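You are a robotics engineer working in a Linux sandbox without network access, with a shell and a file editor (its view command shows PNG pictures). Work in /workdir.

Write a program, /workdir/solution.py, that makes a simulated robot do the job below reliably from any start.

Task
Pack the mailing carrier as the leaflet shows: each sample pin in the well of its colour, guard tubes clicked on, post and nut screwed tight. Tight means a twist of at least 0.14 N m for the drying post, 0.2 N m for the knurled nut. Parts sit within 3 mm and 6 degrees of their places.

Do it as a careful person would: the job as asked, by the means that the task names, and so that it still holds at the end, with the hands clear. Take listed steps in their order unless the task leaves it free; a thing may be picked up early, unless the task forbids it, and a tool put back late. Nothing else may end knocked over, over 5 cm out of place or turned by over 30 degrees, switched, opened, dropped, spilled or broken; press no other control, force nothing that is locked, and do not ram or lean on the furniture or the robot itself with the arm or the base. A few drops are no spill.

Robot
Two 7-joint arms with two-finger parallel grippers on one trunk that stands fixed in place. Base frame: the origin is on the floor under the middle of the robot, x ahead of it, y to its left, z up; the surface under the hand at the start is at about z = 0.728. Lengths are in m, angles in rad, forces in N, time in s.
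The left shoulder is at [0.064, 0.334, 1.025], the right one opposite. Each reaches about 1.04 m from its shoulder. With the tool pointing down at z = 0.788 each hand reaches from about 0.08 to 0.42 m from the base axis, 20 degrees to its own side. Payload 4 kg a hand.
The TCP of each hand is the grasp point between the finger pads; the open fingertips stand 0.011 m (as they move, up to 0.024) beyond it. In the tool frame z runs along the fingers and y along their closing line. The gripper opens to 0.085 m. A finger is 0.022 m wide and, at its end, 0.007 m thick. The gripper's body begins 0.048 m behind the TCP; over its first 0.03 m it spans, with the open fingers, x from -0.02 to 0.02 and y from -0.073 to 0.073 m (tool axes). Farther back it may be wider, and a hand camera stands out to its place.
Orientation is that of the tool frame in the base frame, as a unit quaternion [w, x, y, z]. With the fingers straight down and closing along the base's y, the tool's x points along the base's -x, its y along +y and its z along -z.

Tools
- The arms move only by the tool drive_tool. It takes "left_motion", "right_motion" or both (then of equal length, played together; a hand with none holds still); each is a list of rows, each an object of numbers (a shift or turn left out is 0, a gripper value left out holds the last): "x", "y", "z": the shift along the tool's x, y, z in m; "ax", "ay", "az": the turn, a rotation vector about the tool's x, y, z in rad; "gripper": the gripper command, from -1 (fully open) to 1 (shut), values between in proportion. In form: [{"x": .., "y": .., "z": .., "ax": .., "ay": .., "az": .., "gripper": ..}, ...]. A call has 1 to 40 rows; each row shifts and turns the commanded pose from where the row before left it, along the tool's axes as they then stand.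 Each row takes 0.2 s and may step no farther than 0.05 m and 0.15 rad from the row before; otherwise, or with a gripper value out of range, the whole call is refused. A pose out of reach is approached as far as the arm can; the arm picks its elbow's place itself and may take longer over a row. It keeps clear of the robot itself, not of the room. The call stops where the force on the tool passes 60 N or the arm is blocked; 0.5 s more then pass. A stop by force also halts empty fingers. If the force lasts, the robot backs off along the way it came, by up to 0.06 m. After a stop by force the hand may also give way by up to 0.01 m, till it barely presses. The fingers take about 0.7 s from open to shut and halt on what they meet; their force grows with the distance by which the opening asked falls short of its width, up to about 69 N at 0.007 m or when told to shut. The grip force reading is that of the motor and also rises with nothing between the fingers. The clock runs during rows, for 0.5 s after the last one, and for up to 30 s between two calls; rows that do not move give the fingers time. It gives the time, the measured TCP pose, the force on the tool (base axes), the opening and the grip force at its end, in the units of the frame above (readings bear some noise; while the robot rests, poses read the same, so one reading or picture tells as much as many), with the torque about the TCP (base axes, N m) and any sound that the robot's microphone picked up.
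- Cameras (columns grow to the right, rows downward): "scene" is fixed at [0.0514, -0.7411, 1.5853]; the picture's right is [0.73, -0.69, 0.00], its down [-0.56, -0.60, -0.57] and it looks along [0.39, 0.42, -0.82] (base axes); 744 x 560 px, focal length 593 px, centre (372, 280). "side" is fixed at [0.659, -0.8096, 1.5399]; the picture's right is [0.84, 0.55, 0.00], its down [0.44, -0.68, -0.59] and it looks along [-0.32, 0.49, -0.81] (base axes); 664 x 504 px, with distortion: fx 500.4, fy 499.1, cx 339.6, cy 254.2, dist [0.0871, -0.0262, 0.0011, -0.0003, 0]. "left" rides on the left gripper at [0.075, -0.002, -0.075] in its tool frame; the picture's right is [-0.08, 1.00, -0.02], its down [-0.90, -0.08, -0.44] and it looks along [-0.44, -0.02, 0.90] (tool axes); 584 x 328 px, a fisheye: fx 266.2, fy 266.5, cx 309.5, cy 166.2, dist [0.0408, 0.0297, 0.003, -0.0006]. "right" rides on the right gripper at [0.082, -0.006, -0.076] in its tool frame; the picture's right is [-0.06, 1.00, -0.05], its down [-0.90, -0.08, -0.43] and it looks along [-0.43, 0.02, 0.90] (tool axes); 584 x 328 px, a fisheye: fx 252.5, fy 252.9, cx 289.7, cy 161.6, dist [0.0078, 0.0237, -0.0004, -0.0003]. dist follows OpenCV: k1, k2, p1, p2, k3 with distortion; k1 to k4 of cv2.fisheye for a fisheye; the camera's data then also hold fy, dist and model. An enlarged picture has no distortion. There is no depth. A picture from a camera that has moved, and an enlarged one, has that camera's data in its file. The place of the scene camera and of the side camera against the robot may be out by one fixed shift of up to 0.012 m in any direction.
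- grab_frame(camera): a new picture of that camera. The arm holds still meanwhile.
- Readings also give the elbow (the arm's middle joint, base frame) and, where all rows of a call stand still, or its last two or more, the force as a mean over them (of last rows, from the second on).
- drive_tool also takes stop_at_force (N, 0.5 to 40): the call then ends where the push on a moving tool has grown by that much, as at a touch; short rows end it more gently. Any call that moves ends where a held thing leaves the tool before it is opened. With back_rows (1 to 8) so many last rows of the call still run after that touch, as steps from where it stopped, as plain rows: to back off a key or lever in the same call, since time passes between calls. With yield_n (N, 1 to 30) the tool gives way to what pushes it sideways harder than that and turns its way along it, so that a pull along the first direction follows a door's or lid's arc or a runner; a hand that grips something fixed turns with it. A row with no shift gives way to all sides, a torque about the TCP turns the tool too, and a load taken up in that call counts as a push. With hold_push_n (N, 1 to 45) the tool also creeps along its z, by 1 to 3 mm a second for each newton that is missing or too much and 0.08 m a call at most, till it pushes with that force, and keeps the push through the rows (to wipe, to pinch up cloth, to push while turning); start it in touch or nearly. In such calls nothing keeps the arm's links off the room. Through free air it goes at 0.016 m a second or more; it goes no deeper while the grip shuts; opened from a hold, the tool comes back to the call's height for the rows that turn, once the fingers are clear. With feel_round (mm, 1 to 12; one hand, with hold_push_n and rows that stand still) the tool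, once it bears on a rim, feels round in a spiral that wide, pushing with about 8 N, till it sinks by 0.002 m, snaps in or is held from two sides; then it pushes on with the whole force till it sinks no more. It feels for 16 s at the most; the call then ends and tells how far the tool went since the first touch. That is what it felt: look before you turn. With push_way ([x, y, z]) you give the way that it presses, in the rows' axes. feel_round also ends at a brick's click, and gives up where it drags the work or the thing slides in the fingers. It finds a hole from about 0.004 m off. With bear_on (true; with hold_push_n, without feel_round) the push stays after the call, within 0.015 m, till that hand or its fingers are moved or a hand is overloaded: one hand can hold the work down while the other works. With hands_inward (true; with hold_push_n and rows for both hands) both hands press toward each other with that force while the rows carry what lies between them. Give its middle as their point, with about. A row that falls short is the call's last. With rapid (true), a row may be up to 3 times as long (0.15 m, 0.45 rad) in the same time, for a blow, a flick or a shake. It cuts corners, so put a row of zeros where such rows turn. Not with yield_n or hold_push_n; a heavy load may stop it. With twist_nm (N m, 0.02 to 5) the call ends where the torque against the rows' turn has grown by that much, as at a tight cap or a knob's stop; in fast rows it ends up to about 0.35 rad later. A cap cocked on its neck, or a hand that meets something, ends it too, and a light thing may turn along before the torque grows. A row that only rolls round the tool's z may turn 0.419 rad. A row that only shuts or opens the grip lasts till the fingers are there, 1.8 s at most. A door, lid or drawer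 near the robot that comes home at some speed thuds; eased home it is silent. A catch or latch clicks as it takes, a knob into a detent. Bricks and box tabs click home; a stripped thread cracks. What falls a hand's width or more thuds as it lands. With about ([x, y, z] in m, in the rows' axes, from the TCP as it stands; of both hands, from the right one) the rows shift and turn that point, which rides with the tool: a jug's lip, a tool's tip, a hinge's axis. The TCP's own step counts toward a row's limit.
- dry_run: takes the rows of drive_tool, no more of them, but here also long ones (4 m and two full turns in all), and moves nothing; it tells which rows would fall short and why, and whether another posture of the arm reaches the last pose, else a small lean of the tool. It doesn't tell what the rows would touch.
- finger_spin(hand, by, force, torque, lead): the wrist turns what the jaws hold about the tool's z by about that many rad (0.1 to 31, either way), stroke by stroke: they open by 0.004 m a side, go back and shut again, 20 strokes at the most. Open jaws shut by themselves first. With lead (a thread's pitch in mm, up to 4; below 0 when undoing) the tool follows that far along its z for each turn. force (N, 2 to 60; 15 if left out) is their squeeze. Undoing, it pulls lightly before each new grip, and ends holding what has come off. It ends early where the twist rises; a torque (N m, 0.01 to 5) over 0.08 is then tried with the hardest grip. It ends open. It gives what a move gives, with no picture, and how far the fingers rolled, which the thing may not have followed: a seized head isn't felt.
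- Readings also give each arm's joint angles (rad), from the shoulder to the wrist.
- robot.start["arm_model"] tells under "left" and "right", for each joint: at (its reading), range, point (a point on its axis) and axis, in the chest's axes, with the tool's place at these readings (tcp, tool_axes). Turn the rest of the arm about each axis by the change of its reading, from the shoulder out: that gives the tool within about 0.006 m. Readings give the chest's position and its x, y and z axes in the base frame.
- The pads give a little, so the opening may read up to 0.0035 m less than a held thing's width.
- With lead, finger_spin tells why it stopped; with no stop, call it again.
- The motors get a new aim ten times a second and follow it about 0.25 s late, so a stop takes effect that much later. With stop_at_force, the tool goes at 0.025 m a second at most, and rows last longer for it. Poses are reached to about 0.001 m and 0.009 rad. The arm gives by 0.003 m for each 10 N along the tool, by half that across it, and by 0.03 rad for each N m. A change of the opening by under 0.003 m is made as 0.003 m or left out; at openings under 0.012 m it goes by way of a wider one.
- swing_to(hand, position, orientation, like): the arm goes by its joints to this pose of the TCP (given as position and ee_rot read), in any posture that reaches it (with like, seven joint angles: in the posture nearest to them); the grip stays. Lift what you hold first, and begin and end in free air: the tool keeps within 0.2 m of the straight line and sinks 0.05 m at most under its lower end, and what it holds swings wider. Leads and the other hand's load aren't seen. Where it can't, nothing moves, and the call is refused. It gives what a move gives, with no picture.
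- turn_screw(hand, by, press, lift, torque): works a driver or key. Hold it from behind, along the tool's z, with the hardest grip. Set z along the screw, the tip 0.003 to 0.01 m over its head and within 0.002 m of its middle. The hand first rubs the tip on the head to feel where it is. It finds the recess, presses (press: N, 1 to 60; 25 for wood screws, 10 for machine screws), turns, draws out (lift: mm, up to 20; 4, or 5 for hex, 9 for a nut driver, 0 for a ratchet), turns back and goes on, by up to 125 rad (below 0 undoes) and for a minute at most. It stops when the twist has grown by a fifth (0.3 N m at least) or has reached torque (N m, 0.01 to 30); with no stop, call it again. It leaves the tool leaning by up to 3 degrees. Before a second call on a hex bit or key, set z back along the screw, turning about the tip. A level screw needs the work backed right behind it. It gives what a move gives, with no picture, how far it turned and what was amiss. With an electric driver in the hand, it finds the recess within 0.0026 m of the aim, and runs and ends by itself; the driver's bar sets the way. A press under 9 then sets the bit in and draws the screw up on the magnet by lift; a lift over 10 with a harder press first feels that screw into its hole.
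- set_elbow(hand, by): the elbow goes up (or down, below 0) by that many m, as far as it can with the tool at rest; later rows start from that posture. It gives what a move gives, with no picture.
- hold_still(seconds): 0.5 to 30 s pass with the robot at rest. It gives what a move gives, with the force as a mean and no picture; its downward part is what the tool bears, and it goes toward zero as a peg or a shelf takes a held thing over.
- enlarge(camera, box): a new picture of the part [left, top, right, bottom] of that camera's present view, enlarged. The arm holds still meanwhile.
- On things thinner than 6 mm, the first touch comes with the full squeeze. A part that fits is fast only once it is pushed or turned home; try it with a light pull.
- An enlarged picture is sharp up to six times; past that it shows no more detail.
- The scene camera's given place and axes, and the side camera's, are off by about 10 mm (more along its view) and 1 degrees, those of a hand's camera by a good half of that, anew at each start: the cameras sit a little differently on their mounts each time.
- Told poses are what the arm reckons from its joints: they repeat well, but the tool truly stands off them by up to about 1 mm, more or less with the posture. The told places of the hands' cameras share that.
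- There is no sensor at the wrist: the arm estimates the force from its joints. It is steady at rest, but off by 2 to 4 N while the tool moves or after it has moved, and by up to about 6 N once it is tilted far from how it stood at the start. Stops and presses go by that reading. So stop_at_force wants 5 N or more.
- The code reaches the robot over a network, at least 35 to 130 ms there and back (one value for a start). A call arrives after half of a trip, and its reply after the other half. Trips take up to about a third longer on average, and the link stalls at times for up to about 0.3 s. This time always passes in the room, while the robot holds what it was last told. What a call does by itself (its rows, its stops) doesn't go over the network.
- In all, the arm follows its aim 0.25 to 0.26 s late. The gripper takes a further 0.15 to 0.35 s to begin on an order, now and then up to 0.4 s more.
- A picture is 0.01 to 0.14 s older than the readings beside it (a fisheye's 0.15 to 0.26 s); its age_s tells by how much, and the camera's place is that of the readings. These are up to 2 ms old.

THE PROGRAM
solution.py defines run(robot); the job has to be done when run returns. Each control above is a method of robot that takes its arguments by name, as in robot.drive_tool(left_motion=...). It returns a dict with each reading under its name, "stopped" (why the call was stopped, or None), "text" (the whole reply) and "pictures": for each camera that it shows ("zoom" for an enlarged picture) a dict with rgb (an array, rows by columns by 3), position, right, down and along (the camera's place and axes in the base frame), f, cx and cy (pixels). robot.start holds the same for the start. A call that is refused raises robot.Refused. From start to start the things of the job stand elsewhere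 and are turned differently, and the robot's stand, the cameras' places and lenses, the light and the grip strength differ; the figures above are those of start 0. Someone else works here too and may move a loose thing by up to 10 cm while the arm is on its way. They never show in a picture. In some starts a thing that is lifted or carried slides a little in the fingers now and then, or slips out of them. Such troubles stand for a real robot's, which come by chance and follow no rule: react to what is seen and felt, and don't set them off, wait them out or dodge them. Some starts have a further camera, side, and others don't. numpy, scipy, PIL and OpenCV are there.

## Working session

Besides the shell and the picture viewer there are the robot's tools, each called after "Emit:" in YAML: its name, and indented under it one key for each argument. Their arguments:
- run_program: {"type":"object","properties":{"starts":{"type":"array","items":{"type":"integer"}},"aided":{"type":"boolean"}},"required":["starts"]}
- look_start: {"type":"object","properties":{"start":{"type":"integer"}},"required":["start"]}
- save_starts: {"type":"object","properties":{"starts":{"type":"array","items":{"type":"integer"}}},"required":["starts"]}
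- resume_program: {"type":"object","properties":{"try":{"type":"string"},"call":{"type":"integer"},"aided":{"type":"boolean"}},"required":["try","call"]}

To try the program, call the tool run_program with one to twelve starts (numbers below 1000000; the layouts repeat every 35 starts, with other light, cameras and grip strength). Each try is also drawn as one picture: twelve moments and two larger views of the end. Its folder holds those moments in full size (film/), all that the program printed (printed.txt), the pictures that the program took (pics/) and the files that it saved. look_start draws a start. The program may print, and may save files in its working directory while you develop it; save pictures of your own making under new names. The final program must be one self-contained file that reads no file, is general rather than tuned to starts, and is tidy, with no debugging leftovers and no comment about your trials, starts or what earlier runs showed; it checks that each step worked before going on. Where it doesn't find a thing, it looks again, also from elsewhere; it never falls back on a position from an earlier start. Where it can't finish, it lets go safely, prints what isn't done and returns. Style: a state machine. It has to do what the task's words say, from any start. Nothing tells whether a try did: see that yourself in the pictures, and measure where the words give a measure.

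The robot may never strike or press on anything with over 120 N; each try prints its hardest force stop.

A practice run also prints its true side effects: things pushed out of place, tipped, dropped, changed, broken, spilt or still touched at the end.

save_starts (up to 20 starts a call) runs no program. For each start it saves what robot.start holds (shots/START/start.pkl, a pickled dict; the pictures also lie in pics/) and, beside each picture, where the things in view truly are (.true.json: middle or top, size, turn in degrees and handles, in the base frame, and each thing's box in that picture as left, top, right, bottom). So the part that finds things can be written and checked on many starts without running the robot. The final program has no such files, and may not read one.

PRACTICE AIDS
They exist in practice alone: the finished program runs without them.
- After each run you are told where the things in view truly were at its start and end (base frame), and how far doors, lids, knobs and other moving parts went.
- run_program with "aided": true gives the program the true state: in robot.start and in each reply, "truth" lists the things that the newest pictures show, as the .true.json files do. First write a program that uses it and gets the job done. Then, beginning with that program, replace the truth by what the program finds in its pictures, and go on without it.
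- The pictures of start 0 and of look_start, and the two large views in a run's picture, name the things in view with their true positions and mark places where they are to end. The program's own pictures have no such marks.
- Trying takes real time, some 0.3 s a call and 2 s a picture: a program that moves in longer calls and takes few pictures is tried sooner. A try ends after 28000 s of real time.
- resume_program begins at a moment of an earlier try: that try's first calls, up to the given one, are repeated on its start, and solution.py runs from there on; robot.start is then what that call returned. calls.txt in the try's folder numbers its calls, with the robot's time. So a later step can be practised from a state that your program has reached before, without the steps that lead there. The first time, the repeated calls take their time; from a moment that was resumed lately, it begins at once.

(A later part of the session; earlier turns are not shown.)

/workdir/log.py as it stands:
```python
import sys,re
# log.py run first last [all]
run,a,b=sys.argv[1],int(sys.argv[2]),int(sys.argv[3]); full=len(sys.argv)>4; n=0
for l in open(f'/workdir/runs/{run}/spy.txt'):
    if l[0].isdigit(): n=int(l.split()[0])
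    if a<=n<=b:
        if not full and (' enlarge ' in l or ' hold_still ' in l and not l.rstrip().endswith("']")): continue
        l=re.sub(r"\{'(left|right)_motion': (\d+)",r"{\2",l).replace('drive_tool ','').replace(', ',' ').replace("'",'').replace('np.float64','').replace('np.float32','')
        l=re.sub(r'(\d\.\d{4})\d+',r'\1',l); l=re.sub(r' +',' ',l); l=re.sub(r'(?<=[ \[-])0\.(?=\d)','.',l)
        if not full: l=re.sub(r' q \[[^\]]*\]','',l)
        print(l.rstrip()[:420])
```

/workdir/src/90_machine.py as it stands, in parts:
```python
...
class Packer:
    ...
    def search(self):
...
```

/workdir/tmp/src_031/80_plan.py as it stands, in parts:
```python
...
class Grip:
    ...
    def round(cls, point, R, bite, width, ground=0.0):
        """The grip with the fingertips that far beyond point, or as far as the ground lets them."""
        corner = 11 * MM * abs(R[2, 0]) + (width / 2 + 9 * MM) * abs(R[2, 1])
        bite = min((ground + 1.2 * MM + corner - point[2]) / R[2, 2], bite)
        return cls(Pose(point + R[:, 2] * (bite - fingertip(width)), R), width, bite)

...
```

```bash
cd /workdir && n=$(grep -B1 "STATE brace" runs/031_start105/spy.txt | grep -oE '^[0-9]+' | head -1); echo $n; python log.py 031_start105 $n $((n+48)) all | grep -v " enlarge \|# fit " | cut -c1-230
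```

```text
1244
1244 2084.8 take_again/close_fingers/grip r {1} p [.5096 -.2377 .8761] F [.9 -.8 -2.2] M [.14 .27 .21] w .0281 28.9 q [-.0 .6 -.3 1.7 .2 .9 1.3]
 # STATE brace
1245 2091.7 state/brace l {30} p [.4901 -.0992 .8654] F [1.6 1.0 -1.3] M [-.14 .1 -.1] w .0 44.7 q [.3 1.0 -.0 2.0 1.2 -1.1 1.4]
1246 2096.5 state/brace l {21 stop_at_force: 8} p [.5005 -.1665 .8372] F [1.1 1.3 6.4] M [-.22 .11 -.06] w .0 44.6 q [.4 1.1 -.1 1.8 1.0 -1.1 1.4]
1247 2098.3 state/brace/press l {6 hold_push_n: 20 push_way: [.0070 .9527 .3036] bear_on: True} p [.5006 -.1664 .837] F [-1.9 6.5 21.1] M [-.18 .08 -.18] w .0 44.4 q [.4 1.1 -.1 1.8 1.0 -1.1 1.4]
1248 2099.9 idle_twist/wind_back/let_go r {2} p [.5089 -.2378 .8764] F [1.1 -1.0 -2.3] M [.14 .3 .16] w .0401 .1 q [-.0 .6 -.3 1.7 .2 .9 1.3]
1249 2101.2 tighten/idle_twist r {3} p [.5089 -.2378 .8763] F [1.1 -1.1 -2.3] M [.16 .31 .17] w .0401 .0 q [-.0 .6 -.3 1.7 .2 .9 1.3]
1250 2102.4 tighten/idle_twist r {3} p [.5089 -.2378 .8764] F [1.2 -1.0 -2.3] M [.15 .3 .16] w .0401 .0 q [-.0 .6 -.3 1.7 .2 .9 1.3]
1251 2103.6 tighten/idle_twist r {3} p [.5089 -.2378 .8763] F [1.2 -1.0 -2.3] M [.14 .31 .16] w .0401 .0 q [-.0 .6 -.3 1.7 .2 .9 1.3]
1252 2104.8 tighten/idle_twist r {3} p [.5089 -.2378 .8764] F [1.1 -1.0 -2.3] M [.16 .28 .17] w .0401 .0 q [-.0 .6 -.3 1.7 .2 .9 1.3]
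1253 2106.0 tighten/idle_twist r {3} p [.5089 -.2378 .8763] F [1.2 -1.0 -2.3] M [.14 .32 .16] w .0401 .0 q [-.0 .6 -.3 1.7 .2 .9 1.3]
1254 2107.2 tighten/idle_twist r {3} p [.5089 -.2378 .8763] F [1.1 -1.0 -2.4] M [.13 .3 .16] w .0401 .0 q [-.0 .6 -.3 1.7 .2 .9 1.3]
1255 2108.4 tighten/idle_twist r {3} p [.5089 -.2378 .8763] F [1.0 -1.0 -2.3] M [.15 .29 .16] w .0401 .0 q [-.0 .6 -.3 1.7 .2 .9 1.3]
1256 2109.6 tighten/idle_twist r {3} p [.5089 -.2378 .8763] F [1.1 -1.0 -2.4] M [.14 .29 .16] w .0401 .0 q [-.0 .6 -.3 1.7 .2 .9 1.3]
1257 2110.8 tighten/idle_twist r {3} p [.5089 -.2378 .8763] F [1.1 -.9 -2.3] M [.14 .3 .16] w .0401 .1 q [-.0 .6 -.3 1.7 .2 .9 1.3]
1258 2112.0 tighten/idle_twist r {3} p [.5089 -.2378 .8763] F [1.1 -1.0 -2.3] M [.14 .31 .16] w .0401 .1 q [-.0 .6 -.3 1.7 .2 .9 1.3]
1259 2113.2 tighten/idle_twist r {3} p [.5089 -.2378 .8763] F [1.1 -1.0 -2.3] M [.14 .3 .14] w .0401 .1 q [-.0 .6 -.3 1.7 .2 .9 1.3]
1260 2114.4 tighten/idle_twist r {3} p [.5089 -.2378 .8763] F [1.1 -1.0 -2.3] M [.15 .3 .15] w .0401 .1 q [-.0 .6 -.3 1.7 .2 .9 1.3]
1261 2115.4 take_again/wind_back/let_go r {2} p [.5089 -.2378 .8763] F [1.1 -1.0 -2.4] M [.14 .32 .17] w .0401 .1 q [-.0 .6 -.3 1.7 .2 .9 1.3]
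1262 2116.6 measure_carrier/look hold_still r {seconds: .5} p [.5089 -.2378 .8763] F [1.1 -.9 -2.4] M [.13 .29 .15] w .0401 .0 q [-.0 .6 -.3 1.7 .2 .9 1.3]
 # fitted nut [-.07 -.12 .58] 1.05 carrier [ 509.84 -237.89 727.89] 45.74 .55
1265 2125.6 idle_twist/take_again r {1} p [.5102 -.2383 .8747] F [1.2 -.3 -1.6] M [.11 .24 .18] w .0401 .0 q [-.0 .6 -.3 1.7 .2 .9 1.3]
1266 2127.5 take_again/close_fingers/grip r {1} p [.5096 -.2377 .8755] F [-1.9 -.3 -.1] M [.16 .13 .18] w .0281 29.1 q [-.0 .6 -.3 1.7 .2 .9 1.3]
 # idle [] .16
1267 2128.9 take_again/wind_back/let_go r {2} p [.5105 -.2378 .8746] F [.6 .0 -1.5] M [.01 .15 .15] w .0401 .1 q [-.0 .6 -.3 1.7 .2 .9 1.3]
1268 2130.0 measure_carrier/look hold_still r {seconds: .5} p [.5102 -.2375 .875] F [.7 -.1 -1.5] M [.02 .18 .14] w .0401 .1 q [-.0 .6 -.3 1.7 .2 .9 1.3]
 # fitted nut [-.04 .26 .85] 1.12 carrier [ 509.89 -238.18 728.12] 45.72 .57
1271 2131.6 tighten/take_again r {1} p [.5105 -.2383 .8752] F [1.1 -.4 -.4] M [.25 .14 .12] w .0401 .0 q [-.0 .6 -.3 1.7 .2 .9 1.3]
1272 2133.0 take_again/close_fingers/grip r {1} p [.5095 -.238 .8755] F [.3 -.1 -.4] M [.19 .25 .17] w .0281 29.5 q [-.0 .6 -.3 1.7 .2 .9 1.3]
1273 2134.4 tighten/grip r {1} p [.5096 -.238 .8755] F [-.7 .3 -.4] M [.2 .24 .18] w .0281 57.6 q [-.0 .6 -.3 1.7 .2 .9 1.3]
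1274 2138.2 tighten/press r {14 hold_push_n: 6 push_way: [-.0015 .0013 .9999] twist_nm: .6} p [.5096 -.238 .8754] F [-3.6 -.9 6.1] M [.18 .11 .19] w .0281 57.7 q [.0 .6 -.2 1.7 .2 .9 1.1]
1275 2139.3 measure_carrier/look hold_still r {seconds: .5} p [.5096 -.238 .8754] F [-3.6 -1.0 5.8] M [.19 .1 .19] w .0281 57.7 q [.0 .6 -.2 1.7 .2 .9 1.1]
 # twist .03 dragged .06 slid 0 push 6
1277 2141.8 let_go/ease_off/press r {6 hold_push_n: 4 push_way: [-.0001 -.0028 .9999]} p [.5096 -.238 .8754] F [-3.0 -.8 3.9] M [.18 .1 .2] w .0281 57.8 q [.0 .6 -.2 1.7 .2 .9 1.1]
1278 2143.7 take_again/wind_back/let_go r {2} p [.51 -.2381 .8752] F [.4 -1.2 -.6] M [.23 .08 .11] w .0408 .1 q [.0 .6 -.2 1.7 .2 .9 1.1]
1279 2144.8 measure_carrier/look hold_still r {seconds: .5} p [.5099 -.2381 .875] F [.5 -1.1 -.6] M [.23 .08 .12] w .0408 .1 q [.0 .6 -.2 1.7 .2 .9 1.1]
 # fitted nut [-.1 .16 .7 ] 1.13 carrier [ 510.03 -238.24 728.12] 45.67 .54
1282 2146.4 tighten/take_again r {1} p [.5098 -.2381 .8732] F [.2 -1.2 -.6] M [.36 .1 .19] w .0408 .0 q [.0 .6 -.2 1.7 .2 .9 1.1]
1283 2147.6 take_again/close_fingers/grip r {1} p [.5096 -.2381 .8728] F [-.4 -.4 -.4] M [.44 .23 .11] w .0281 29.1 q [.0 .6 -.2 1.7 .2 .9 1.1]
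1284 2148.4 tighten/grip r {1} p [.5096 -.2381 .8728] F [-1.3 -.1 -.4] M [.45 .22 .12] w .0281 57.6 q [.0 .6 -.2 1.7 .2 .9 1.1]
1285 2152.2 tighten/press r {14 hold_push_n: 6 push_way: [-.0010 .0071 .9999] twist_nm: .6} p [.5096 -.2381 .8728] F [-2.4 .4 6.3] M [.15 .49 .37] w .0281 58.3 q [.1 .6 -.2 1.7 .1 .9 .9]
1286 2153.3 measure_carrier/look hold_still r {seconds: .5} p [.5096 -.2381 .8727] F [-2.4 .4 6.2] M [.14 .49 .38] w .0281 58.3 q [.1 .6 -.2 1.7 .1 .9 .9]
 # twist .21 dragged .04 slid 0 push 6
1288 2155.8 let_go/ease_off/press r {6 hold_push_n: 4 push_way: [-.0034 .0049 .9999]} p [.5097 -.2381 .8727] F [-2.1 .6 4.4] M [.13 .43 .38] w .0281 58.0 q [.1 .6 -.2 1.7 .1 .9 .9]
1289 2157.7 take_again/wind_back/let_go r {2} p [.5101 -.2382 .8724] F [1.8 -.3 -.1] M [.24 .26 .32] w .0408 .1 q [.1 .6 -.2 1.7 .1 .9 .9]
1290 2158.8 measure_carrier/look hold_still r {seconds: .5} p [.5098 -.238 .8728] F [1.9 -.2 -.2] M [.24 .28 .31] w .0408 .1 q [.1 .6 -.2 1.7 .1 .9 .9]
 # fitted nut [.14 .13 .81] 1.1 carrier [ 510.04 -238.18 727.96] 45.64 .57
```

```bash
cd /workdir && for s in 28 34 67 105 115 117 62 66 102 104 114; do echo "== $s"; cut -c1-130 runs/031_start$s/printed.txt; done
```

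```text
== 28
carry: [540] stopped in row 4 (right hand): the held thing left the tool; the commanded pose is now the measured one
the carrier is packed
sim 2896.7 calls 1677 real 7413 {'drive_tool': 3287, 'hold_still': 608, 'enlarge': 1483, 'set_elbow': 20, 'swing_to': 7} cpu 943
== 34
carry: [1064] stopped in row 4 (right hand): the held thing left the tool; the commanded pose is now the measured one
carry: [1082] stopped in row 4 (right hand): the held thing left the tool; the commanded pose is now the measured one
approach: [1184] the nut is not where it was
the carrier is packed
sim 3297.4 calls 1874 real 7492 {'drive_tool': 3564, 'hold_still': 597, 'enlarge': 1206, 'set_elbow': 16} cpu 1049
== 67
take: [440] the fingers met something
take: [455] the fingers met something
take: [470] the fingers met something
approach: [661] the arm did not get to its goal
the carrier is packed
sim 2671.5 calls 1473 real 5399 {'drive_tool': 2543, 'set_elbow': 32, 'hold_still': 388, 'enlarge': 660, 'swing_to': 2} cpu 739
== 105
the carrier is packed
sim 2433.9 calls 1463 real 5066 {'drive_tool': 2572, 'hold_still': 421, 'enlarge': 671, 'set_elbow': 20} cpu 502
== 115
carry: [266] stopped in row 6 (left hand): the held thing left the tool; the commanded pose is now the measured one
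carry: [383] stopped in row 14 (right hand): the held thing left the tool; the commanded pose is now the measured one
approach: [407] the pin is not where it was
the carrier is packed
sim 2416.7 calls 1485 real 4920 {'drive_tool': 2503, 'hold_still': 444, 'enlarge': 671, 'set_elbow': 39} cpu 474
== 117
the carrier is packed
sim 2417.5 calls 1423 real 5730 {'drive_tool': 2636, 'set_elbow': 11, 'hold_still': 432, 'enlarge': 908} cpu 725
== 62
the carrier is packed
sim 2437.7 calls 1474 real 5919 {'drive_tool': 2939, 'hold_still': 524, 'enlarge': 1020, 'set_elbow': 28} cpu 587
== 66
take: [441] the tube has shifted
approach: [573] the tube is not where it was
the carrier is packed
sim 3584.3 calls 1652 real 7307 {'drive_tool': 2925, 'hold_still': 485, 'enlarge': 1128, 'set_elbow': 28} cpu 1479
== 102
the carrier is packed
sim 2467.7 calls 1494 real 5443 {'drive_tool': 2831, 'hold_still': 450, 'enlarge': 737, 'set_elbow': 36} cpu 522
== 104
take: [772] the tube has shifted
the carrier is packed
sim 2330.7 calls 1356 real 4918 {'drive_tool': 2285, 'set_elbow': 19, 'hold_still': 342, 'enlarge': 715} cpu 605
== 114
the carrier is packed
sim 2139.2 calls 1324 real 4559 {'drive_tool': 2350, 'set_elbow': 20, 'hold_still': 378, 'enlarge': 511} cpu 455
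```

```bash
cd /workdir && cat src/80_plan.py
```

```text
# ---------------------------------------------------------------------------------------------
# The steps of the job, and how to take hold of a part for one
# ---------------------------------------------------------------------------------------------

@dataclass(frozen=True)
class Handling:
    """How a kind of part is handled. Lengths are in mm, angles in degrees."""
    width: float         # between the jaws
    lowest_pad: float    # how far over its foot the fingertips stay
    pinch_lying: float   # how far from its foot it is taken when it lies
    squeeze: float       # by how much the opening asked falls short of the width
    tilt_cost: float     # how much it matters, for each radian, that the fingers lean
    tilt_at_seat: float  # how far the fingers may lean when it is fitted
    entry: float         # the height over its seat at which it first meets the carrier
    entered: float       # the height over its seat down to which it slides without force


HANDLING = {
    "pin": Handling(22.5, 11.5, 15, 4, 2, 21, 10, 1.5),
    "tube": Handling(22.4, 13, 20, 5, 2, 21, 7, 2.5),
    "post": Handling(24.3, 56, 55, 5, 8, 21, 13, 7),
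    "cover": Handling(35.6, 79, 85, 7, 2, 41, 60, 2.5),
    "washer": Handling(26, 1.5, 4, 4, 8, 21, 22, 6),
    "nut": Handling(28, 6, 11, 5, 8, 21, 13.7, 10),
}
UNDER_COVER = ("pin", "tube", "post")
THREAD_PITCH = 1.25 * MM
# The hue of each kind, if it has one, and its least and greatest saturation.
COLOURS = {"pin": (None, 0.17, 1), "tube": (None, 0, 1), "post": (None, 0, 1), "cover": (None, 0, 1),
           "washer": (10, 0.35, 1), "nut": (45, 0.3, 1)}
LEAST_TWIST = {"post": 0.14, "nut": 0.2}
TWIST_DOUBT = 0.22  # by how many N m a single reading of the twist may be off
STALL_TWIST = 0.6  # the twist at which a stroke is cut short, to spare the thread
DRAG_TWIST = 0.01  # the least twist, for each newton of push, that turns the carrier on the table
BRACING_PUSH = 20
COVER_TOP = 92.1
STANDING_UP_TILT = 70
DETOUR = 10.0  # the cost of setting a part down on its way
MAKESHIFT = 25.0  # the cost of a shallow or skew grip, for a part that lies hemmed in


@dataclass(eq=False)
class Step:
    """A part of that kind goes onto the carrier, with its foot at seat."""
    kind: str
    seat: np.ndarray
    well: int | None = None

    @property
    def sort(self):
        return self.kind, self.well


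def leaflet_steps(scale):
    wells = WELL_CIRCLE * heading(around(6))
    seats = ([("pin", well + UP * WELL_FLOOR, number) for number, well in enumerate(wells)]
             + [("tube", well + UP * 40.7, None) for well in wells]
             + [(kind, UP * height, None) for kind, height in
                (("post", WELL_FLOOR), ("cover", 14.7), ("washer", 107.7), ("nut", 116.35))])
    return [Step(kind, seat * scale * MM, well) for kind, seat, well in seats]


@dataclass
class Grip:
    """A way to take a part: the tool's pose, the part's width, how far the tips reach round it, the opening."""
    tool: Pose
    width: float
    bite: float
    opening: float = 0.0
    arm: Arm | None = None
    cost: float = 0.0

    @classmethod
    def round(cls, point, R, bite, width, ground=0.0):
        """The grip with the fingertips that far beyond point, or as far as the ground lets them."""
        corner = 11 * MM * abs(R[2, 0]) + (width / 2 + 9 * MM) * abs(R[2, 1])
        bite = min((ground + 1.2 * MM + corner - point[2]) / R[2, 2], bite)
        return cls(Pose(point + R[:, 2] * (bite - fingertip(width)), R), width, bite)

    def resembles(self, other):
        return length(self.tool.p - other.tool.p) < 0.012 and abs(self.tool.R[:, 1] @ other.tool.R[:, 1]) > 0.9

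    def tilt_on(self, part):
        """By how many degrees the fingers lean from the part's axis."""
        return angle_between(self.tool.axis, -part.pose.axis) / DEG


@dataclass
class Plan:
    """Take part with grip and bring the tool to goal: at the seat of step or, with none, on the table."""
    part: Part
    grip: Grip
    goal: Pose
    footing: np.ndarray
    step: Step | None = None
    cost: float = 0.0


def cheapest(choices):
    return min((choice for choice in choices if choice and choice.cost < np.inf),
               key=lambda choice: choice.cost, default=None)


class Planner:
    """Chooses arm, grip and goal. A part may have to be laid more handily, or stood up, on its way."""

    def __init__(self, cell, scale):
        self.cell, self.mm = cell, scale * MM
        self.free_places, self.tried = [], []

    def note_place(self, footing):
        """Where a part stood on the bare table, another can be set down later."""
        if abs(footing[2] - self.cell.table) < 3 * MM and not near_any(footing, self.free_places, 0.02):
            self.free_places.append(footing)

    def standing_grip(self, part, azimuth, tilt):
        """The grip on a part that stands on either end, with the pads as low as they may be."""
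        rule, up = HANDLING[part.kind], part.pose.axis * np.sign(part.pose.axis[2])
        lowest = rule.lowest_pad * self.mm - part.shape.height / 2 if part.pose.upright else -7 * MM
        point = part.middle + up * (lowest + MM * (4 * np.cos(tilt) + 11 * abs(np.sin(tilt))))
        return Grip.round(point, turn_onto(UP, up) @ tool_turn(azimuth, tilt), 4 * MM, rule.width * self.mm)

    def standing_grips(self, part):
        """The ways to take a standing part, as lists of those that hold it alike."""
        for tilt in np.radians([0, 10, -10, 20, -20, 30, 40, 50] if part.pose.upright else [-25, -31, -37]):
            yield [self.standing_grip(part, azimuth, tilt) for azimuth in around(24)]

    def square_grips(self, part):
        """The ways to take a lying part squarely by its sides or, a tube, by its ends."""
        rule, axis, ground = HANDLING[part.kind], part.pose.axis, part.footing[2]
        pinch, width = part.pose.outward(UP * rule.pinch_lying * self.mm), rule.width * self.mm
        ways = [(0, tilt, 0, pinch, width) for tilt in (0, 15, -22, -29, 30, -35, 45, 55)]
        ways += [(0, tilt, roll, pinch, width) for tilt in (0, 20, 32, -30) for roll in (-17, 17, -24, 24)]
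        if part.kind == "tube":
            ways += [(90, tilt, 0, part.middle, part.shape.height) for tilt in (0, -15, 15, 30, 45, 55)]
        for (*angles, point, span), half_turn in itertools.product(ways, (0, np.pi)):
            aside, tilt, roll = np.radians(angles)
            R = turn(axis * roll) @ tool_turn(azimuth_of(axis) + aside + half_turn, tilt)
            yield [Grip.round(point, R, 6 * MM, span, ground)]

    def makeshift_grips(self, part):
        """The ways to take a lying part askew or with the very fingertips."""
        axis, skin, ground = part.pose.axis, part.skin, part.footing[2]
        pinch = part.pose.outward(UP * HANDLING[part.kind].pinch_lying * self.mm)
        ways = [(0, 0, bite, pinch + axis * along * MM) for bite in (4, 0.5, -1.5) for along in (0, -5, 5)]
        ways += [(tilt, 0, 5, part.middle) for tilt in (15, 28, 40, 52)]
        ways += [(0, roll, 5, part.middle) for roll in (-16, 16, -24, 24, -32, 32)]
        for (tilt, roll, bite, point), aside in itertools.product(ways, around(24)):
            R = turn(axis * roll * DEG) @ tool_turn(azimuth_of(axis) + aside, tilt * DEG)
            x, y, _ = Pose(point, R).inward(skin).T
            low, high = np.percentile(y[np.abs(x) < 13 * MM], [0, 100])
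            grip = Grip.round(point + R[:, 1] * (low + high) / 2, R, bite * MM, high - low, ground)
            if grip.bite > -1.6 * MM:
                yield [replace(grip, cost=MAKESHIFT + 5 + 3 * abs(np.sin(2 * aside)) - grip.bite / MM)]

    def pose_cost(self, arm, tool, opening, obstacles, lift):
        """How awkward and how tight it is to bring the tool down by lift to that pose."""
        strain = arm.chain.strain(tool, tool.shifted(UP * lift), tool.shifted(UP * LOW_HOVER))
        if strain == np.inf:
            return strain
        boxes = arm.boxes(opening)
        gaps, heights = self.cell.gaps(tool, boxes, obstacles)
        for height in np.arange(0.025, lift + 0.02, 0.03) if gaps.min() > 0 else ():
            gaps = np.minimum(gaps, self.cell.gaps(tool.shifted(UP * height), boxes, obstacles)[0])
        fingers, rest = gaps[:4].min() / MM, min(gaps[4:].min(), heights[4:].min()) / MM
        if fingers < 0.4 or rest < 3:
            return np.inf
        return strain + 3 / fingers + 8 / rest + 0.03 * abs(arm.chain.posture(tool)[6])

    def usable_grips(self, part, arms, most_tilt=180, makeshift=False):
        """The best grip of each arm for each way to hold the part that leans no more from its axis."""
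        obstacles = self.cell.obstacles(part)
        ways = (self.makeshift_grips if makeshift else self.square_grips) if part.pose.lying else self.standing_grips
        for grips, arm in itertools.product(ways(part), arms):
            if grips[0].tilt_on(part) < most_tilt:
                effort = (grips[0].cost + HANDLING[part.kind].tilt_cost * angle_between(grips[0].tool.axis, -UP)
                          + 18 * grips[0].tool.R[2, 1] ** 2 + length(arm.tool.p - self.cell.carrier.middle))
                for slack, extra in ((12 * MM, 0.0), (6 * MM, 1.5)):
                    best = cheapest(replace(grip, arm=arm, opening=grip.width + slack, cost=effort + extra
                                            + 4 * sum(map(grip.resembles, self.tried))
                                            + self.pose_cost(arm, grip.tool, grip.width + slack, obstacles, HOVER))
                                    for grip in grips)
                    if best:
                        yield best
                        break

    def deliver(self, part, grip, targets, step=None):
        """The best plan to bring the part in that grip to one of the targets: (pose, cost) pairs."""
        obstacles, held = self.cell.obstacles(part), part.pose.inverse() @ grip.tool
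        lift = self.clear_height(step) if step else HOVER

        def plan_for(pose, cost):
            goal = pose @ held
            if pose.lying:
                lean = np.arctan2(np.cross(UP, goal.axis) @ pose.axis, -goal.axis[2])
                goal = goal.turned(turn(pose.axis * lean), pose.p)
            return Plan(part, grip, goal, part.shape.footing(pose), step,
                        grip.cost + cost + self.pose_cost(grip.arm, goal, grip.opening, obstacles, lift))

        return cheapest(itertools.starmap(plan_for, targets))

    def transfer(self, part, grips, targets, step=None):
        best = None
        for grip in sorted(grips, key=lambda grip: grip.cost):
            if targets and (best is None or grip.cost + min(cost for _, cost in targets) + 0.6 < best.cost):
                best = cheapest([best, self.deliver(part, grip, targets, step)])
        return best

    def clear_height(self, step):
        """How high over its seat a part is clear of all that is on the carrier."""
        return self.cell.carrier.shape.height - step.seat[2] + 0.012

    def rest_places(self, part):
        """The best few of the places where the part can be set down."""
        if part.kind == "cover":
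            return self.wide_places(part)
        others = cKDTree(flat(self.cell.obstacles(part)))
        rooms = [others.query(flat(place))[0] - part.shape.radius for place in self.free_places]
        ranked = sorted(zip(rooms, self.free_places), key=lambda pair: length(
            pair[1] - self.cell.carrier.pose.p + [0.12, 0, 0]) - 4 * min(pair[0], 0.04))
        return [place for room, place in ranked if room > 0.008][:5]

    def wide_places(self, part):
        """Places for a wide part, the safest first: on the bare table amid the work, or across a mat or rack."""
        cell, radius, rated, places = self.cell, part.shape.radius, [], []
        work = np.array([*self.free_places, *(other.middle for other in (cell.carrier, *cell.parts))])
        low = np.nonzero(cell.clutter[:, 2] < cell.table + 0.025)
        edges, others = cell.clutter[low], cKDTree(flat(np.delete(cell.obstacles(part), low, axis=0)))
        for x, y in itertools.product(*map(np.arange, work.min(axis=0), work.max(axis=0), (0.008, 0.008))):
            spot = np.array([x, y, cell.table])
            room, away = others.query(flat(spot))[0] - radius, length(flat(edges - spot)) - radius
            bearing = edges[np.abs(away) < 4 * MM]
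            if (away < 6 * MM).sum() < 5:
                rated.append((min(room, depth_within(work, spot, 0) - 0.025), spot))
            elif len(bearing):
                spot[2] = np.percentile(bearing[:, 2], 70)
                bearing = bearing[np.abs(bearing[:, 2] - spot[2]) < 2.5 * MM]
                rated.append((min(room, depth_within(bearing, spot, 2) - 0.015), spot))
        for margin, spot in sorted(rated, key=lambda pair: -pair[0]):
            if margin > 8 * MM and not near_any(spot, places, 0.04):
                places.append(spot)
        return places

    @staticmethod
    def upright_at(part, foot, cost):
        upright = turn_onto(part.pose.axis, UP) @ part.pose.R
        return [(Pose(foot, turn(UP * yaw) @ upright), cost) for yaw in around(18)]

    def seat_targets(self, part, step):
        return self.upright_at(part, self.cell.carrier.pose.outward(step.seat), 0.0)

    def standing_targets(self, part):
        """Upright poses on free places from which one arm can take the part straight to the carrier."""
        def serves(arm, tilt, place):
            return arm.chain.strain(*(Pose(p + UP * 0.14, tool_turn(azimuth_of(p - arm.chain.shoulder), tilt))
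                                      for p in (place, self.cell.carrier.pose.p))) < np.inf

        targets = []
        for rank, place in enumerate(self.rest_places(part)):
            tilts = [tilt for tilt in np.radians([0, 10, 20]) for arm in self.cell.arms if serves(arm, tilt, place)]
            if tilts and not (part.pose.upright and length(place - part.pose.p) < 0.03):
                targets += self.upright_at(part, place, DETOUR + 0.25 * rank + 12 * tilts[0])
        return targets

    def lying_targets(self, part):
        """Lying poses on free places from which the part can be stood up."""
        start, standing, targets, known = part.pose, self.standing_targets(part), [], {}

        def stand_up_cost(grip):
            hold = grip.arm, *np.round(part.pose.axis @ grip.tool.R, 2)
            if hold not in known:
                plan = self.deliver(part, grip, standing)
                known[hold] = plan.cost - grip.cost if plan else np.inf
            return grip.cost + known[hold]

        for place, axis in itertools.product(self.rest_places(part), heading(around(10))):
            part.pose = part.shape.resting(turn_onto(UP, axis), place)
            costs = map(stand_up_cost, self.usable_grips(part, self.cell.arms, STANDING_UP_TILT))
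            targets.append((part.pose, DETOUR + min(costs, default=np.inf)))
        part.pose = start
        return [target for target in targets if target[1] < np.inf]

    def put_away(self, part, grips, places):
        """How to set the part down the way up that it is, on one of the places; the earlier, the better."""
        return self.transfer(part, grips, [(part.shape.resting(turn(UP * yaw) @ part.pose.R, place), DETOUR + rank)
                                           for rank, place in enumerate(places) for yaw in around(12)])

    def make_room(self, part):
        """How to move a neighbour out of the way, if the part cannot be taken properly because of it."""
        cell = self.cell

        def effort(other, place):
            start, other.pose = other.pose, other.shape.resting(other.pose.R, place)
            grip, other.pose = cheapest(self.usable_grips(part, cell.arms)), start
            return grip.cost if grip else np.inf

        for other in sorted(cell.parts, key=lambda other: length(other.middle - part.middle))[1:4]:
            least = effort(other, np.zeros(3))
            if other.support and least < effort(other, other.footing) == np.inf:
                places = [place for place in self.rest_places(other) if effort(other, place) < least + 2]
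                plan = self.put_away(other, self.usable_grips(other, cell.arms), places)
                if plan:
                    return plan
        return None

    def bracing(self, arm):
        """How the arm can bring its shut fingers, nearly level, over the edge of the fitted cover, or None."""
        top, obstacles = self.cell.carrier.pose.p + UP * (COVER_TOP * self.mm + 0.017), self.cell.obstacles()

        def way(aside, tilt, roll):
            azimuth = azimuth_of(top - arm.chain.shoulder) - np.sign(arm.chain.shoulder[1]) * aside * DEG
            R = tool_turn(azimuth, tilt * DEG) @ turn(UP * roll * DEG)
            tool = Pose(top - 50 * self.mm * heading(azimuth) - R[:, 2] * fingertip(0.0), R)
            return Grip(tool, 0.0, 0.0, arm=arm, cost=self.pose_cost(arm, tool, 0.0, obstacles, 0.0)
                        + arm.chain.strain(tool.shifted(-HOVER * tool.axis)))

        return cheapest(itertools.starmap(way, itertools.product(range(0, 61, 15), (64, 72), (0, 90, -90))))

    def plan(self, part, step, arms, held=None):
        """How to bring the part nearer to its step's seat, with one of the arms or in the grip held."""
        def grips(most_tilt):
            if held:
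                return [held] if held.tilt_on(part) < most_tilt + 4 else []
            return list(self.usable_grips(part, arms, most_tilt))

        direct = self.transfer(part, grips(HANDLING[part.kind].tilt_at_seat), self.seat_targets(part, step), step)
        upright = direct or self.transfer(part, grips(STANDING_UP_TILT), self.standing_targets(part))
        if upright or (part.pose.upright and not held):
            return upright
        any_grips = grips(180) or list(self.usable_grips(part, arms, makeshift=True))
        return self.transfer(part, any_grips, self.lying_targets(part)) if any_grips else None
```

```bash
cd /workdir && python log.py 031_start67 424 490 | grep -v "# fit " | cut -c1-230 | head -60; echo; python log.py 031_start67 652 668 all | grep -v "# fit \| enlarge" | cut -c1-330
```

```text
426 627.4 inspect/visit/map_from r {3} p [.1759 -.5106 1.0643] F [1.6 1.7 -.9] M [-.14 .1 .02] w .0848 .0
429 633.0 look_down/travel/park r {13} p [.1085 -.6059 1.0609] F [-.8 -1.1 -.8] M [.25 -.15 .0] w .0848 .0
430 639.8 inspect/look_down/travel l {27} p [.3356 -.4185 .9243] F [-1.4 -1.3 2.3] M [.21 -.32 .04] w .0851 .1
 # plan tube None [ 295. -508. 753.] [-.96 .28 -0. ] left tilt -29 w 35 cost 5.1 17.6 to [.356 -.217 .764] cpu .14
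 # plan tube None [ 577. -344. 746.] [-.7 .71 -0. ] right tilt -22 w 35 cost 2.6 28.2 to [.314 -.311 .76] cpu 3.37
 # plan tube None [ 388. -595. 743.] [ .05 1. -0. ] right tilt -22 w 35 cost 2.0 28.1 to [.275 -.159 .76] cpu 2.88
 # plan tube None [ 461. -627. 743.] [.79 .61 0. ] right tilt -22 w 35 cost 1.8 27.8 to [.275 -.159 .76] cpu 2.95
 # plan tube None [ 353. -658. 745.] [ .85 -.52 0. ] right tilt -22 w 35 cost 1.9 27.4 to [.314 -.311 .76] cpu 2.9
 # STATE approach
433 662.0 state/approach/travel l {13} p [.2812 -.4979 .8455] F [-3.6 .8 .2] M [-.17 -.42 -.03] w .0356 .1
 # plan tube None [ 295. -508. 753.] [-.96 .27 0. ] left tilt -29 w 35 cost 5.3 17.7 to [.355 -.217 .764] cpu .15
436 664.9 take/travel l {1} p [.2807 -.4976 .8432] F [-3.7 1.2 1.9] M [-.1 -.33 -.07] w .0356 .0
437 665.9 take l {3} p [.2805 -.4978 .8205] F [-2.0 2.0 2.0] M [-.2 -.13 -.24] w .0356 .0 [left hand out of reach approached as far as the arm can: row 2 (row 2: the arm would meet the other arm; short by .004 m and .0 rad)]
440 667.9 take l {10 stop_at_force: 7} p [.2801 -.4978 .8202] F [-2.0 1.3 1.9] M [-.12 -.13 -.19] w .0356 .0 [left hand out of reach approached as far as the arm can: row 1 (row 1: the arm would meet the other arm; short by .004 m
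 # SETBACK the fingers met something
 # STATE recover
441 669.3 state/recover/rise l {4} p [.2803 -.4981 .8598] F [-2.5 .1 .9] M [.03 -.24 -.08] w .0356 .0
 # plan tube None [ 577. -344. 746.] [-.7 .71 -0. ] right tilt -22 w 35 cost 2.6 28.2 to [.314 -.311 .76] cpu 3.65
 # plan tube None [ 295. -507. 753.] [-.96 .26 0. ] left tilt -29 w 35 cost 9.3 21.6 to [.355 -.217 .764] cpu .16
 # plan tube None [ 388. -595. 743.] [ .05 1. -0. ] right tilt -22 w 35 cost 2.0 28.2 to [.275 -.159 .76] cpu 3.04
 # plan tube None [ 461. -627. 743.] [.79 .61 0. ] right tilt -22 w 35 cost 1.8 27.9 to [.275 -.159 .76] cpu 3.12
 # plan tube None [ 353. -658. 745.] [ .85 -.52 0. ] right tilt -22 w 35 cost 1.9 27.5 to [.314 -.311 .76] cpu 3.02
442 685.7 inspect/look_down/travel l {14} p [.3731 -.1769 .9442] F [-.8 -1.9 1.1] M [.31 -.19 .09] w .0851 .1
 # plan tube None [ 577. -344. 746.] [-.7 .71 -0. ] right tilt -22 w 35 cost 2.6 28.2 to [.314 -.311 .76] cpu 3.81
 # plan tube None [ 295. -507. 753.] [-.96 .26 0. ] left tilt -29 w 35 cost 9.2 21.6 to [.355 -.217 .764] cpu .17
 # plan tube None [ 388. -595. 743.] [ .05 1. -0. ] right tilt -22 w 35 cost 2.0 28.1 to [.275 -.159 .76] cpu 3.1
 # plan tube None [ 461. -627. 743.] [.79 .61 0. ] right tilt -22 w 35 cost 1.8 27.8 to [.275 -.159 .76] cpu 3.14
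 # plan tube None [ 353. -658. 745.] [ .85 -.52 0. ] right tilt -22 w 35 cost 1.9 27.4 to [.314 -.311 .76] cpu 3.13
445 703.1 inspect/look_down/travel l {7} p [.3338 -.4208 .9259] F [-1.3 -.4 1.7] M [.11 -.06 -.07] w .0851 .1
 # plan tube None [ 295. -506. 754.] [-.96 .27 0. ] left tilt -29 w 35 cost 9.1 21.5 to [.355 -.217 .764] cpu .15
 # plan tube None [ 577. -344. 746.] [-.7 .71 -0. ] right tilt -22 w 35 cost 2.6 28.2 to [.314 -.311 .76] cpu 2.97
 # plan tube None [ 388. -595. 743.] [ .05 1. -0. ] right tilt -22 w 35 cost 2.0 28.1 to [.275 -.159 .76] cpu 2.51
 # plan tube None [ 461. -627. 743.] [.79 .61 0. ] right tilt -22 w 35 cost 1.8 27.8 to [.275 -.159 .76] cpu 2.51
 # plan tube None [ 353. -658. 745.] [ .85 -.52 0. ] right tilt -22 w 35 cost 1.9 27.4 to [.314 -.311 .76] cpu 2.72
 # STATE approach
448 723.4 state/approach/travel l {13} p [.282 -.4962 .8442] F [-2.9 1.8 -.1] M [-.17 -.37 -.07] w .0347 .1
 # plan tube None [ 295. -508. 753.] [-.96 .27 0. ] left tilt -29 w 35 cost 9.3 21.6 to [.355 -.217 .764] cpu .12
451 725.5 take/travel l {1} p [.2812 -.4971 .8437] F [-2.6 1.8 .4] M [-.2 -.29 -.11] w .0347 .1
452 726.5 take l {3} p [.282 -.4969 .8197] F [-3.2 1.9 1.6] M [-.15 -.35 -.05] w .0347 .0 [left hand out of reach approached as far as the arm can: row 2 (row 2: the arm would meet the other arm; short by .003 m and .0 rad)]
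455 728.5 take l {10 stop_at_force: 7} p [.2818 -.497 .82] F [-2.8 1.8 1.3] M [-.16 -.31 -.06] w .0347 .0 [left hand out of reach approached as far as the arm can: row 1 (row 1: the arm would meet the other arm; short by .005 m an
 # SETBACK the fingers met something
 # STATE recover
456 729.9 state/recover/rise l {4} p [.2814 -.4969 .8597] F [-3.5 1.5 .3] M [-.22 -.37 -.07] w .0347 .0
 # plan tube None [ 577. -344. 746.] [-.7 .71 -0. ] right tilt -22 w 35 cost 2.6 28.2 to [.314 -.311 .76] cpu 3.28
 # plan tube None [ 295. -507. 753.] [-.96 .26 0. ] left tilt -29 w 35 cost 13.2 25.6 to [.355 -.217 .764] cpu .16
 # plan tube None [ 388. -595. 743.] [ .05 1. -0. ] right tilt -22 w 35 cost 2.0 28.2 to [.275 -.159 .76] cpu 2.98
 # plan tube None [ 461. -627. 743.] [.79 .61 0. ] right tilt -22 w 35 cost 1.8 27.9 to [.275 -.159 .76] cpu 3.02
 # plan tube None [ 353. -658. 745.] [ .85 -.52 0. ] right tilt -22 w 35 cost 1.9 27.5 to [.314 -.311 .76] cpu 3.02
457 745.9 inspect/look_down/travel l {14} p [.3727 -.1768 .9442] F [-.4 -.7 1.0] M [.25 -.05 .09] w .0851 .0
 # plan tube None [ 577. -344. 746.] [-.7 .71 -0. ] right tilt -22 w 35 cost 2.6 28.2 to [.314 -.311 .76] cpu 3.57
 # plan tube None [ 295. -507. 753.] [-.96 .26 0. ] left tilt -29 w 35 cost 13.2 25.6 to [.355 -.217 .764] cpu .16
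 # plan tube None [ 388. -595. 743.] [ .05 1. -0. ] right tilt -22 w 35 cost 2.0 28.1 to [.275 -.159 .76] cpu 2.95
 # plan tube None [ 461. -627. 743.] [.79 .61 0. ] right tilt -22 w 35 cost 1.8 27.8 to [.275 -.159 .76] cpu 3.05
 # plan tube None [ 353. -658. 745.] [ .85 -.52 0. ] right tilt -22 w 35 cost 1.9 27.4 to [.314 -.311 .76] cpu 2.89
460 762.6 inspect/look_down/travel l {7} p [.3326 -.4204 .9248] F [-3.2 -.2 1.6] M [.03 -.31 .14] w .0851 .1
 # plan tube None [ 295. -508. 752.] [-.96 .29 0. ] left tilt -29 w 35 cost 13.1 25.6 to [.356 -.218 .764] cpu .17
 # plan tube None [ 577. -344. 746.] [-.7 .71 -0. ] right tilt -22 w 35 cost 2.6 28.2 to [.314 -.311 .76] cpu 3.53
 # plan tube None [ 388. -595. 743.] [ .05 1. -0. ] right tilt -22 w 35 cost 2.0 28.1 to [.275 -.159 .76] cpu 3.1
 # plan tube None [ 461. -627. 743.] [.79 .61 0. ] right tilt -22 w 35 cost 1.8 27.8 to [.275 -.159 .76] cpu 3.2
 # plan tube None [ 353. -658. 745.] [ .85 -.52 0. ] right tilt -22 w 35 cost 1.9 27.4 to [.314 -.311 .76] cpu 3.14

652 1191.9 set_down/let_go r {1} p [.2753 -.1605 .759] F [.3 -1.0 .4] M [.15 -.07 -.02] w .0353 .1 q [.5 .7 -.2 2.0 .2 .8 -.2]
653 1193.5 set_down/rise r {5} p [.2756 -.1602 .809] F [-2.2 .2 -2.1] M [.09 -.29 .1] w .0353 .0 q [.5 .6 -.2 2.0 .1 .9 -.2]
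 # plan tube None [ 273. -162. 744.] [-.81 -.59 0. ] left tilt -35 w 35 cost 3.8 15.7 to [.35 -.223 .763] cpu .17
654 1197.3 look_down/travel/park r {11} p [.3142 -.448 1.059] F [-.1 -.4 -.5] M [.29 -.12 .01] w .0353 .1 q [-.2 -.1 .2 1.9 .0 1.3 -.0]
655 1202.4 inspect/look_down/travel l {19} p [.3685 -.1835 .9453] F [-2.0 .3 1.5] M [-.06 -.22 -.01] w .0851 .1 q [.7 .7 -.4 1.3 .1 1.0 .6]
656 1203.5 scan/scan/look hold_still r {seconds: .5} p [.3144 -.4479 1.0589] F [-.7 -1.5 -1.5] M [.41 -.26 .03] w .0353 .0 q [-.2 -.1 .2 1.9 .0 1.3 -.0]
 # plan tube None [ 271. -161. 745.] [-.8 -.6 0. ] left tilt -35 w 35 cost 3.2 15.1 to [.35 -.223 .763] cpu .17
 # STATE approach
658 1207.7 state/approach/travel l {9} p [.264 -.1686 .8404] F [.2 -.1 -1.6] M [.27 -.28 -.06] w .0353 .0 q [1.3 1.0 -.2 1.2 .7 1.4 .7] [left hand out of reach approached as far as the arm can: row 9 (row 9: the arm would meet the other arm; short by .01 m and .052 rad)]
659 1210.4 untangle/rise l {7} p [.2634 -.17 1.0309] F [-.7 -.6 -1.9] M [.26 -.31 -.02] w .0353 .0 q [1.3 .8 -.2 .9 .6 1.8 1.0]
660 1213.9 approach/travel/untangle swing_to l {position: [.3817 .0602 1.06]} p [.3821 .0604 1.0601] F [.4 -2.2 -.5] M [.4 -.11 .04] w .0353 .1 q [.7 .3 .0 1.5 -.0 1.4 .0]
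661 1217.5 state/approach/travel l {14} p [.2677 -.1631 .8415] F [-1.4 .0 -1.6] M [.2 -.46 -.12] w .0353 .0 q [1.3 1.0 -.2 1.2 .7 1.4 .7] [left hand out of reach approached as far as the arm can: row 14 (row 14: the arm would meet the other arm; short by .016 m and .07 rad)]
 # SETBACK the arm did not get to its goal
 # STATE recover
662 1218.9 state/recover/rise l {4} p [.2676 -.1634 .8819] F [.9 .0 -3.5] M [.31 -.29 .04] w .0353 .2 q [1.3 .9 -.2 1.2 .7 1.5 .7]
 # plan tube None [ 577. -344. 746.] [-.7 .71 -0. ] right tilt 0 w 46 cost 1.0 25.6 to [.343 -.03 .76] cpu 3.41
 # plan tube None [ 271. -161. 745.] [-.8 -.6 0. ] left tilt -29 w 35 cost 4.8 17.3 to [.356 -.218 .764] cpu .12
 # plan tube None [ 389. -596. 747.] [.05 1. 0. ] right tilt 0 w 46 cost .9 25.6 to [.343 -.03 .76] cpu 3.13
663 1228.1 inspect/look_down/travel l {9} p [.374 -.1778 .9438] F [-1.9 .2 .3] M [.02 -.39 -.14] w .0848 .0 q [.7 .7 -.4 1.4 .1 .9 .6]
664 1229.1 scan/scan/look hold_still r {seconds: .5} p [.3147 -.4478 1.0588] F [-1.3 -.7 -1.5] M [.18 -.25 .03] w .0353 .0 q [-.2 -.1 .2 1.9 .0 1.3 -.0]
 # plan tube None [ 577. -344. 746.] [-.7 .71 -0. ] right tilt 0 w 46 cost 1.0 25.6 to [.343 -.03 .76] cpu 3.54
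 # plan tube None [ 271. -161. 745.] [-.8 -.6 0. ] left tilt -29 w 35 cost 4.7 17.3 to [.356 -.218 .764] cpu .13
 # plan tube None [ 389. -596. 747.] [.05 1. 0. ] right tilt 0 w 46 cost .9 25.6 to [.343 -.03 .76] cpu 2.97
666 1238.9 visit/look_down/travel l {5} p [.296 -.1296 1.0744] F [-.6 -.3 1.0] M [.1 -.19 -.17] w .0848 .1 q [.7 .4 -.5 1.4 .0 1.2 .6]
667 1240.0 scan/scan/look hold_still r {seconds: .5} p [.3146 -.4478 1.0588] F [-1.1 -1.6 -1.1] M [.36 -.2 .03] w .0353 .0 q [-.2 -.1 .2 1.9 .0 1.3 -.0]
```

```bash
cd /workdir && grep "# plan" runs/031_start66/spy.txt | awk '{ if ($NF>8) print }' | cut -c1-200 | head -30; python - <<'E'
import re
last=None
for l in open('/workdir/runs/031_start66/spy.txt'):
    if l[0].isdigit():
        p=l.split(); 
        try: t=float(p[1])
        except: continue
        if last and t-last>25: print(p[0], round(t-last), p[2], end=' | ')
        last=t
E
```

```text
123 32 search/visit/map_from | 449 30 inspect/look_down/travel | 455 31 inspect/look_down/travel | 458 29 inspect/look_down/travel | 461 28 inspect/look_down/travel | 464 32 visit/look_down/travel | 470 50 visit/look_down/travel | 476 78 look_down/travel/park | 483 43 look_down/travel/park | 490 44 look_down/travel/park | 524 49 visit/look_down/travel | 530 47 look_down/travel/park | 571 33 state/approach/travel | 590 35 inspect/look_down/travel | 671 25 visit/look_down/travel | 677 25 look_down/travel/park | 685 47 look_down/travel/park | 698 38 look_down/travel/park | 705 52 visit/look_down/travel | 711 81 look_down/travel/park | 
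```

```bash
cd /workdir && python - <<'E'
import re,glob,numpy as np
rows=[]
for f in sorted(glob.glob('runs/0[23]*_start*/spy.txt')):
    run=f.split('/')[1]
    if int(run[:3])<24: continue
    kind=None; d={'post':[], 'nut':[]}; free={'post':[], 'nut':[]}
    for l in open(f):
        m=re.search(r'# fitted (post|nut)',l)
        if m: kind=m.group(1)
        m=re.search(r'# twist (\S+) dragged (\S+) slid (\S+) push (\S+)',l)
        if m and kind:
            T,dr,_,p=m.groups(); T,dr,p=float(T),float(dr),float(p)
            if dr>3 and not (run.startswith('031') and kind=='nut'): d[kind].append((T,p,dr))
            elif kind=='post' and dr<0.5: free[kind].append(T)
    allr=d['post']+d['nut']
    if allr:
        k=sum(t*(p+3) for t,p,_ in allr)/sum((p+3)**2 for t,p,_ in allr)
        rows.append((k,run,[(t,int(p)) for t,p,_ in d['post']],[(t,int(p)) for t,p,_ in d['nut']],round(float(np.mean(free['post'] or [0])),2)))
for r in sorted(rows)[:16]: print(round(r[0],4),*r[1:])
print(len(rows), np.percentile([r[0] for r in rows],[10,50,90]))
E
```

```text
0.0054 026_start108 [(0.34, 14), (0.56, 23)] [(0.16, 14), (-0.08, 23), (-0.03, 27), (0.23, 36), (0.18, 36), (0.43, 41), (0.18, 41), (-0.06, 36), (0.22, 36)] 0.04
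0.0066 031_start28 [(0.13, 14), (0.16, 23)] [] -0.01
0.0067 030_start28 [(0.11, 14), (0.23, 23)] [(0.16, 14), (0.14, 18), (0.11, 22), (0.21, 31)] 0.0
0.0085 027_start108 [(0.35, 14), (0.36, 23)] [(0.05, 14), (-0.2, 23), (0.4, 32), (0.42, 41)] 0.03
0.0109 026_start114 [(0.17, 14)] [(0.2, 14)] 0.02
0.0139 026_start115 [(0.29, 14), (0.46, 23)] [(-0.06, 14), (0.42, 23)] -0.0
0.0146 031_start34 [(0.25, 14), (0.38, 23)] [] 0.03
0.0155 026_start116 [(0.34, 14), (0.34, 23)] [(0.09, 14), (0.53, 23)] 0.01
0.016 025_start84 [] [(0.28, 14), (0.41, 23)] 0.04
0.0171 027_start124 [(0.24, 14), (0.38, 23)] [(0.44, 14)] 0.02
0.0171 027_start121 [(0.36, 14)] [(0.33, 14), (0.37, 18), (0.24, 17)] 0.04
0.0178 025_start93 [(0.59, 14)] [(0.34, 14), (0.25, 23)] 0.01
0.0178 030_start62 [(0.37, 14), (0.42, 23)] [] 0.06
0.0178 031_start115 [(0.34, 14), (0.44, 23)] [] 0.04
0.0182 031_start114 [(0.31, 14)] [] 0.04
0.0198 026_start107 [(0.32, 14), (0.63, 23)] [(0.18, 14)] -0.01
29 [0.00817254 0.01823529 0.03035294]
```

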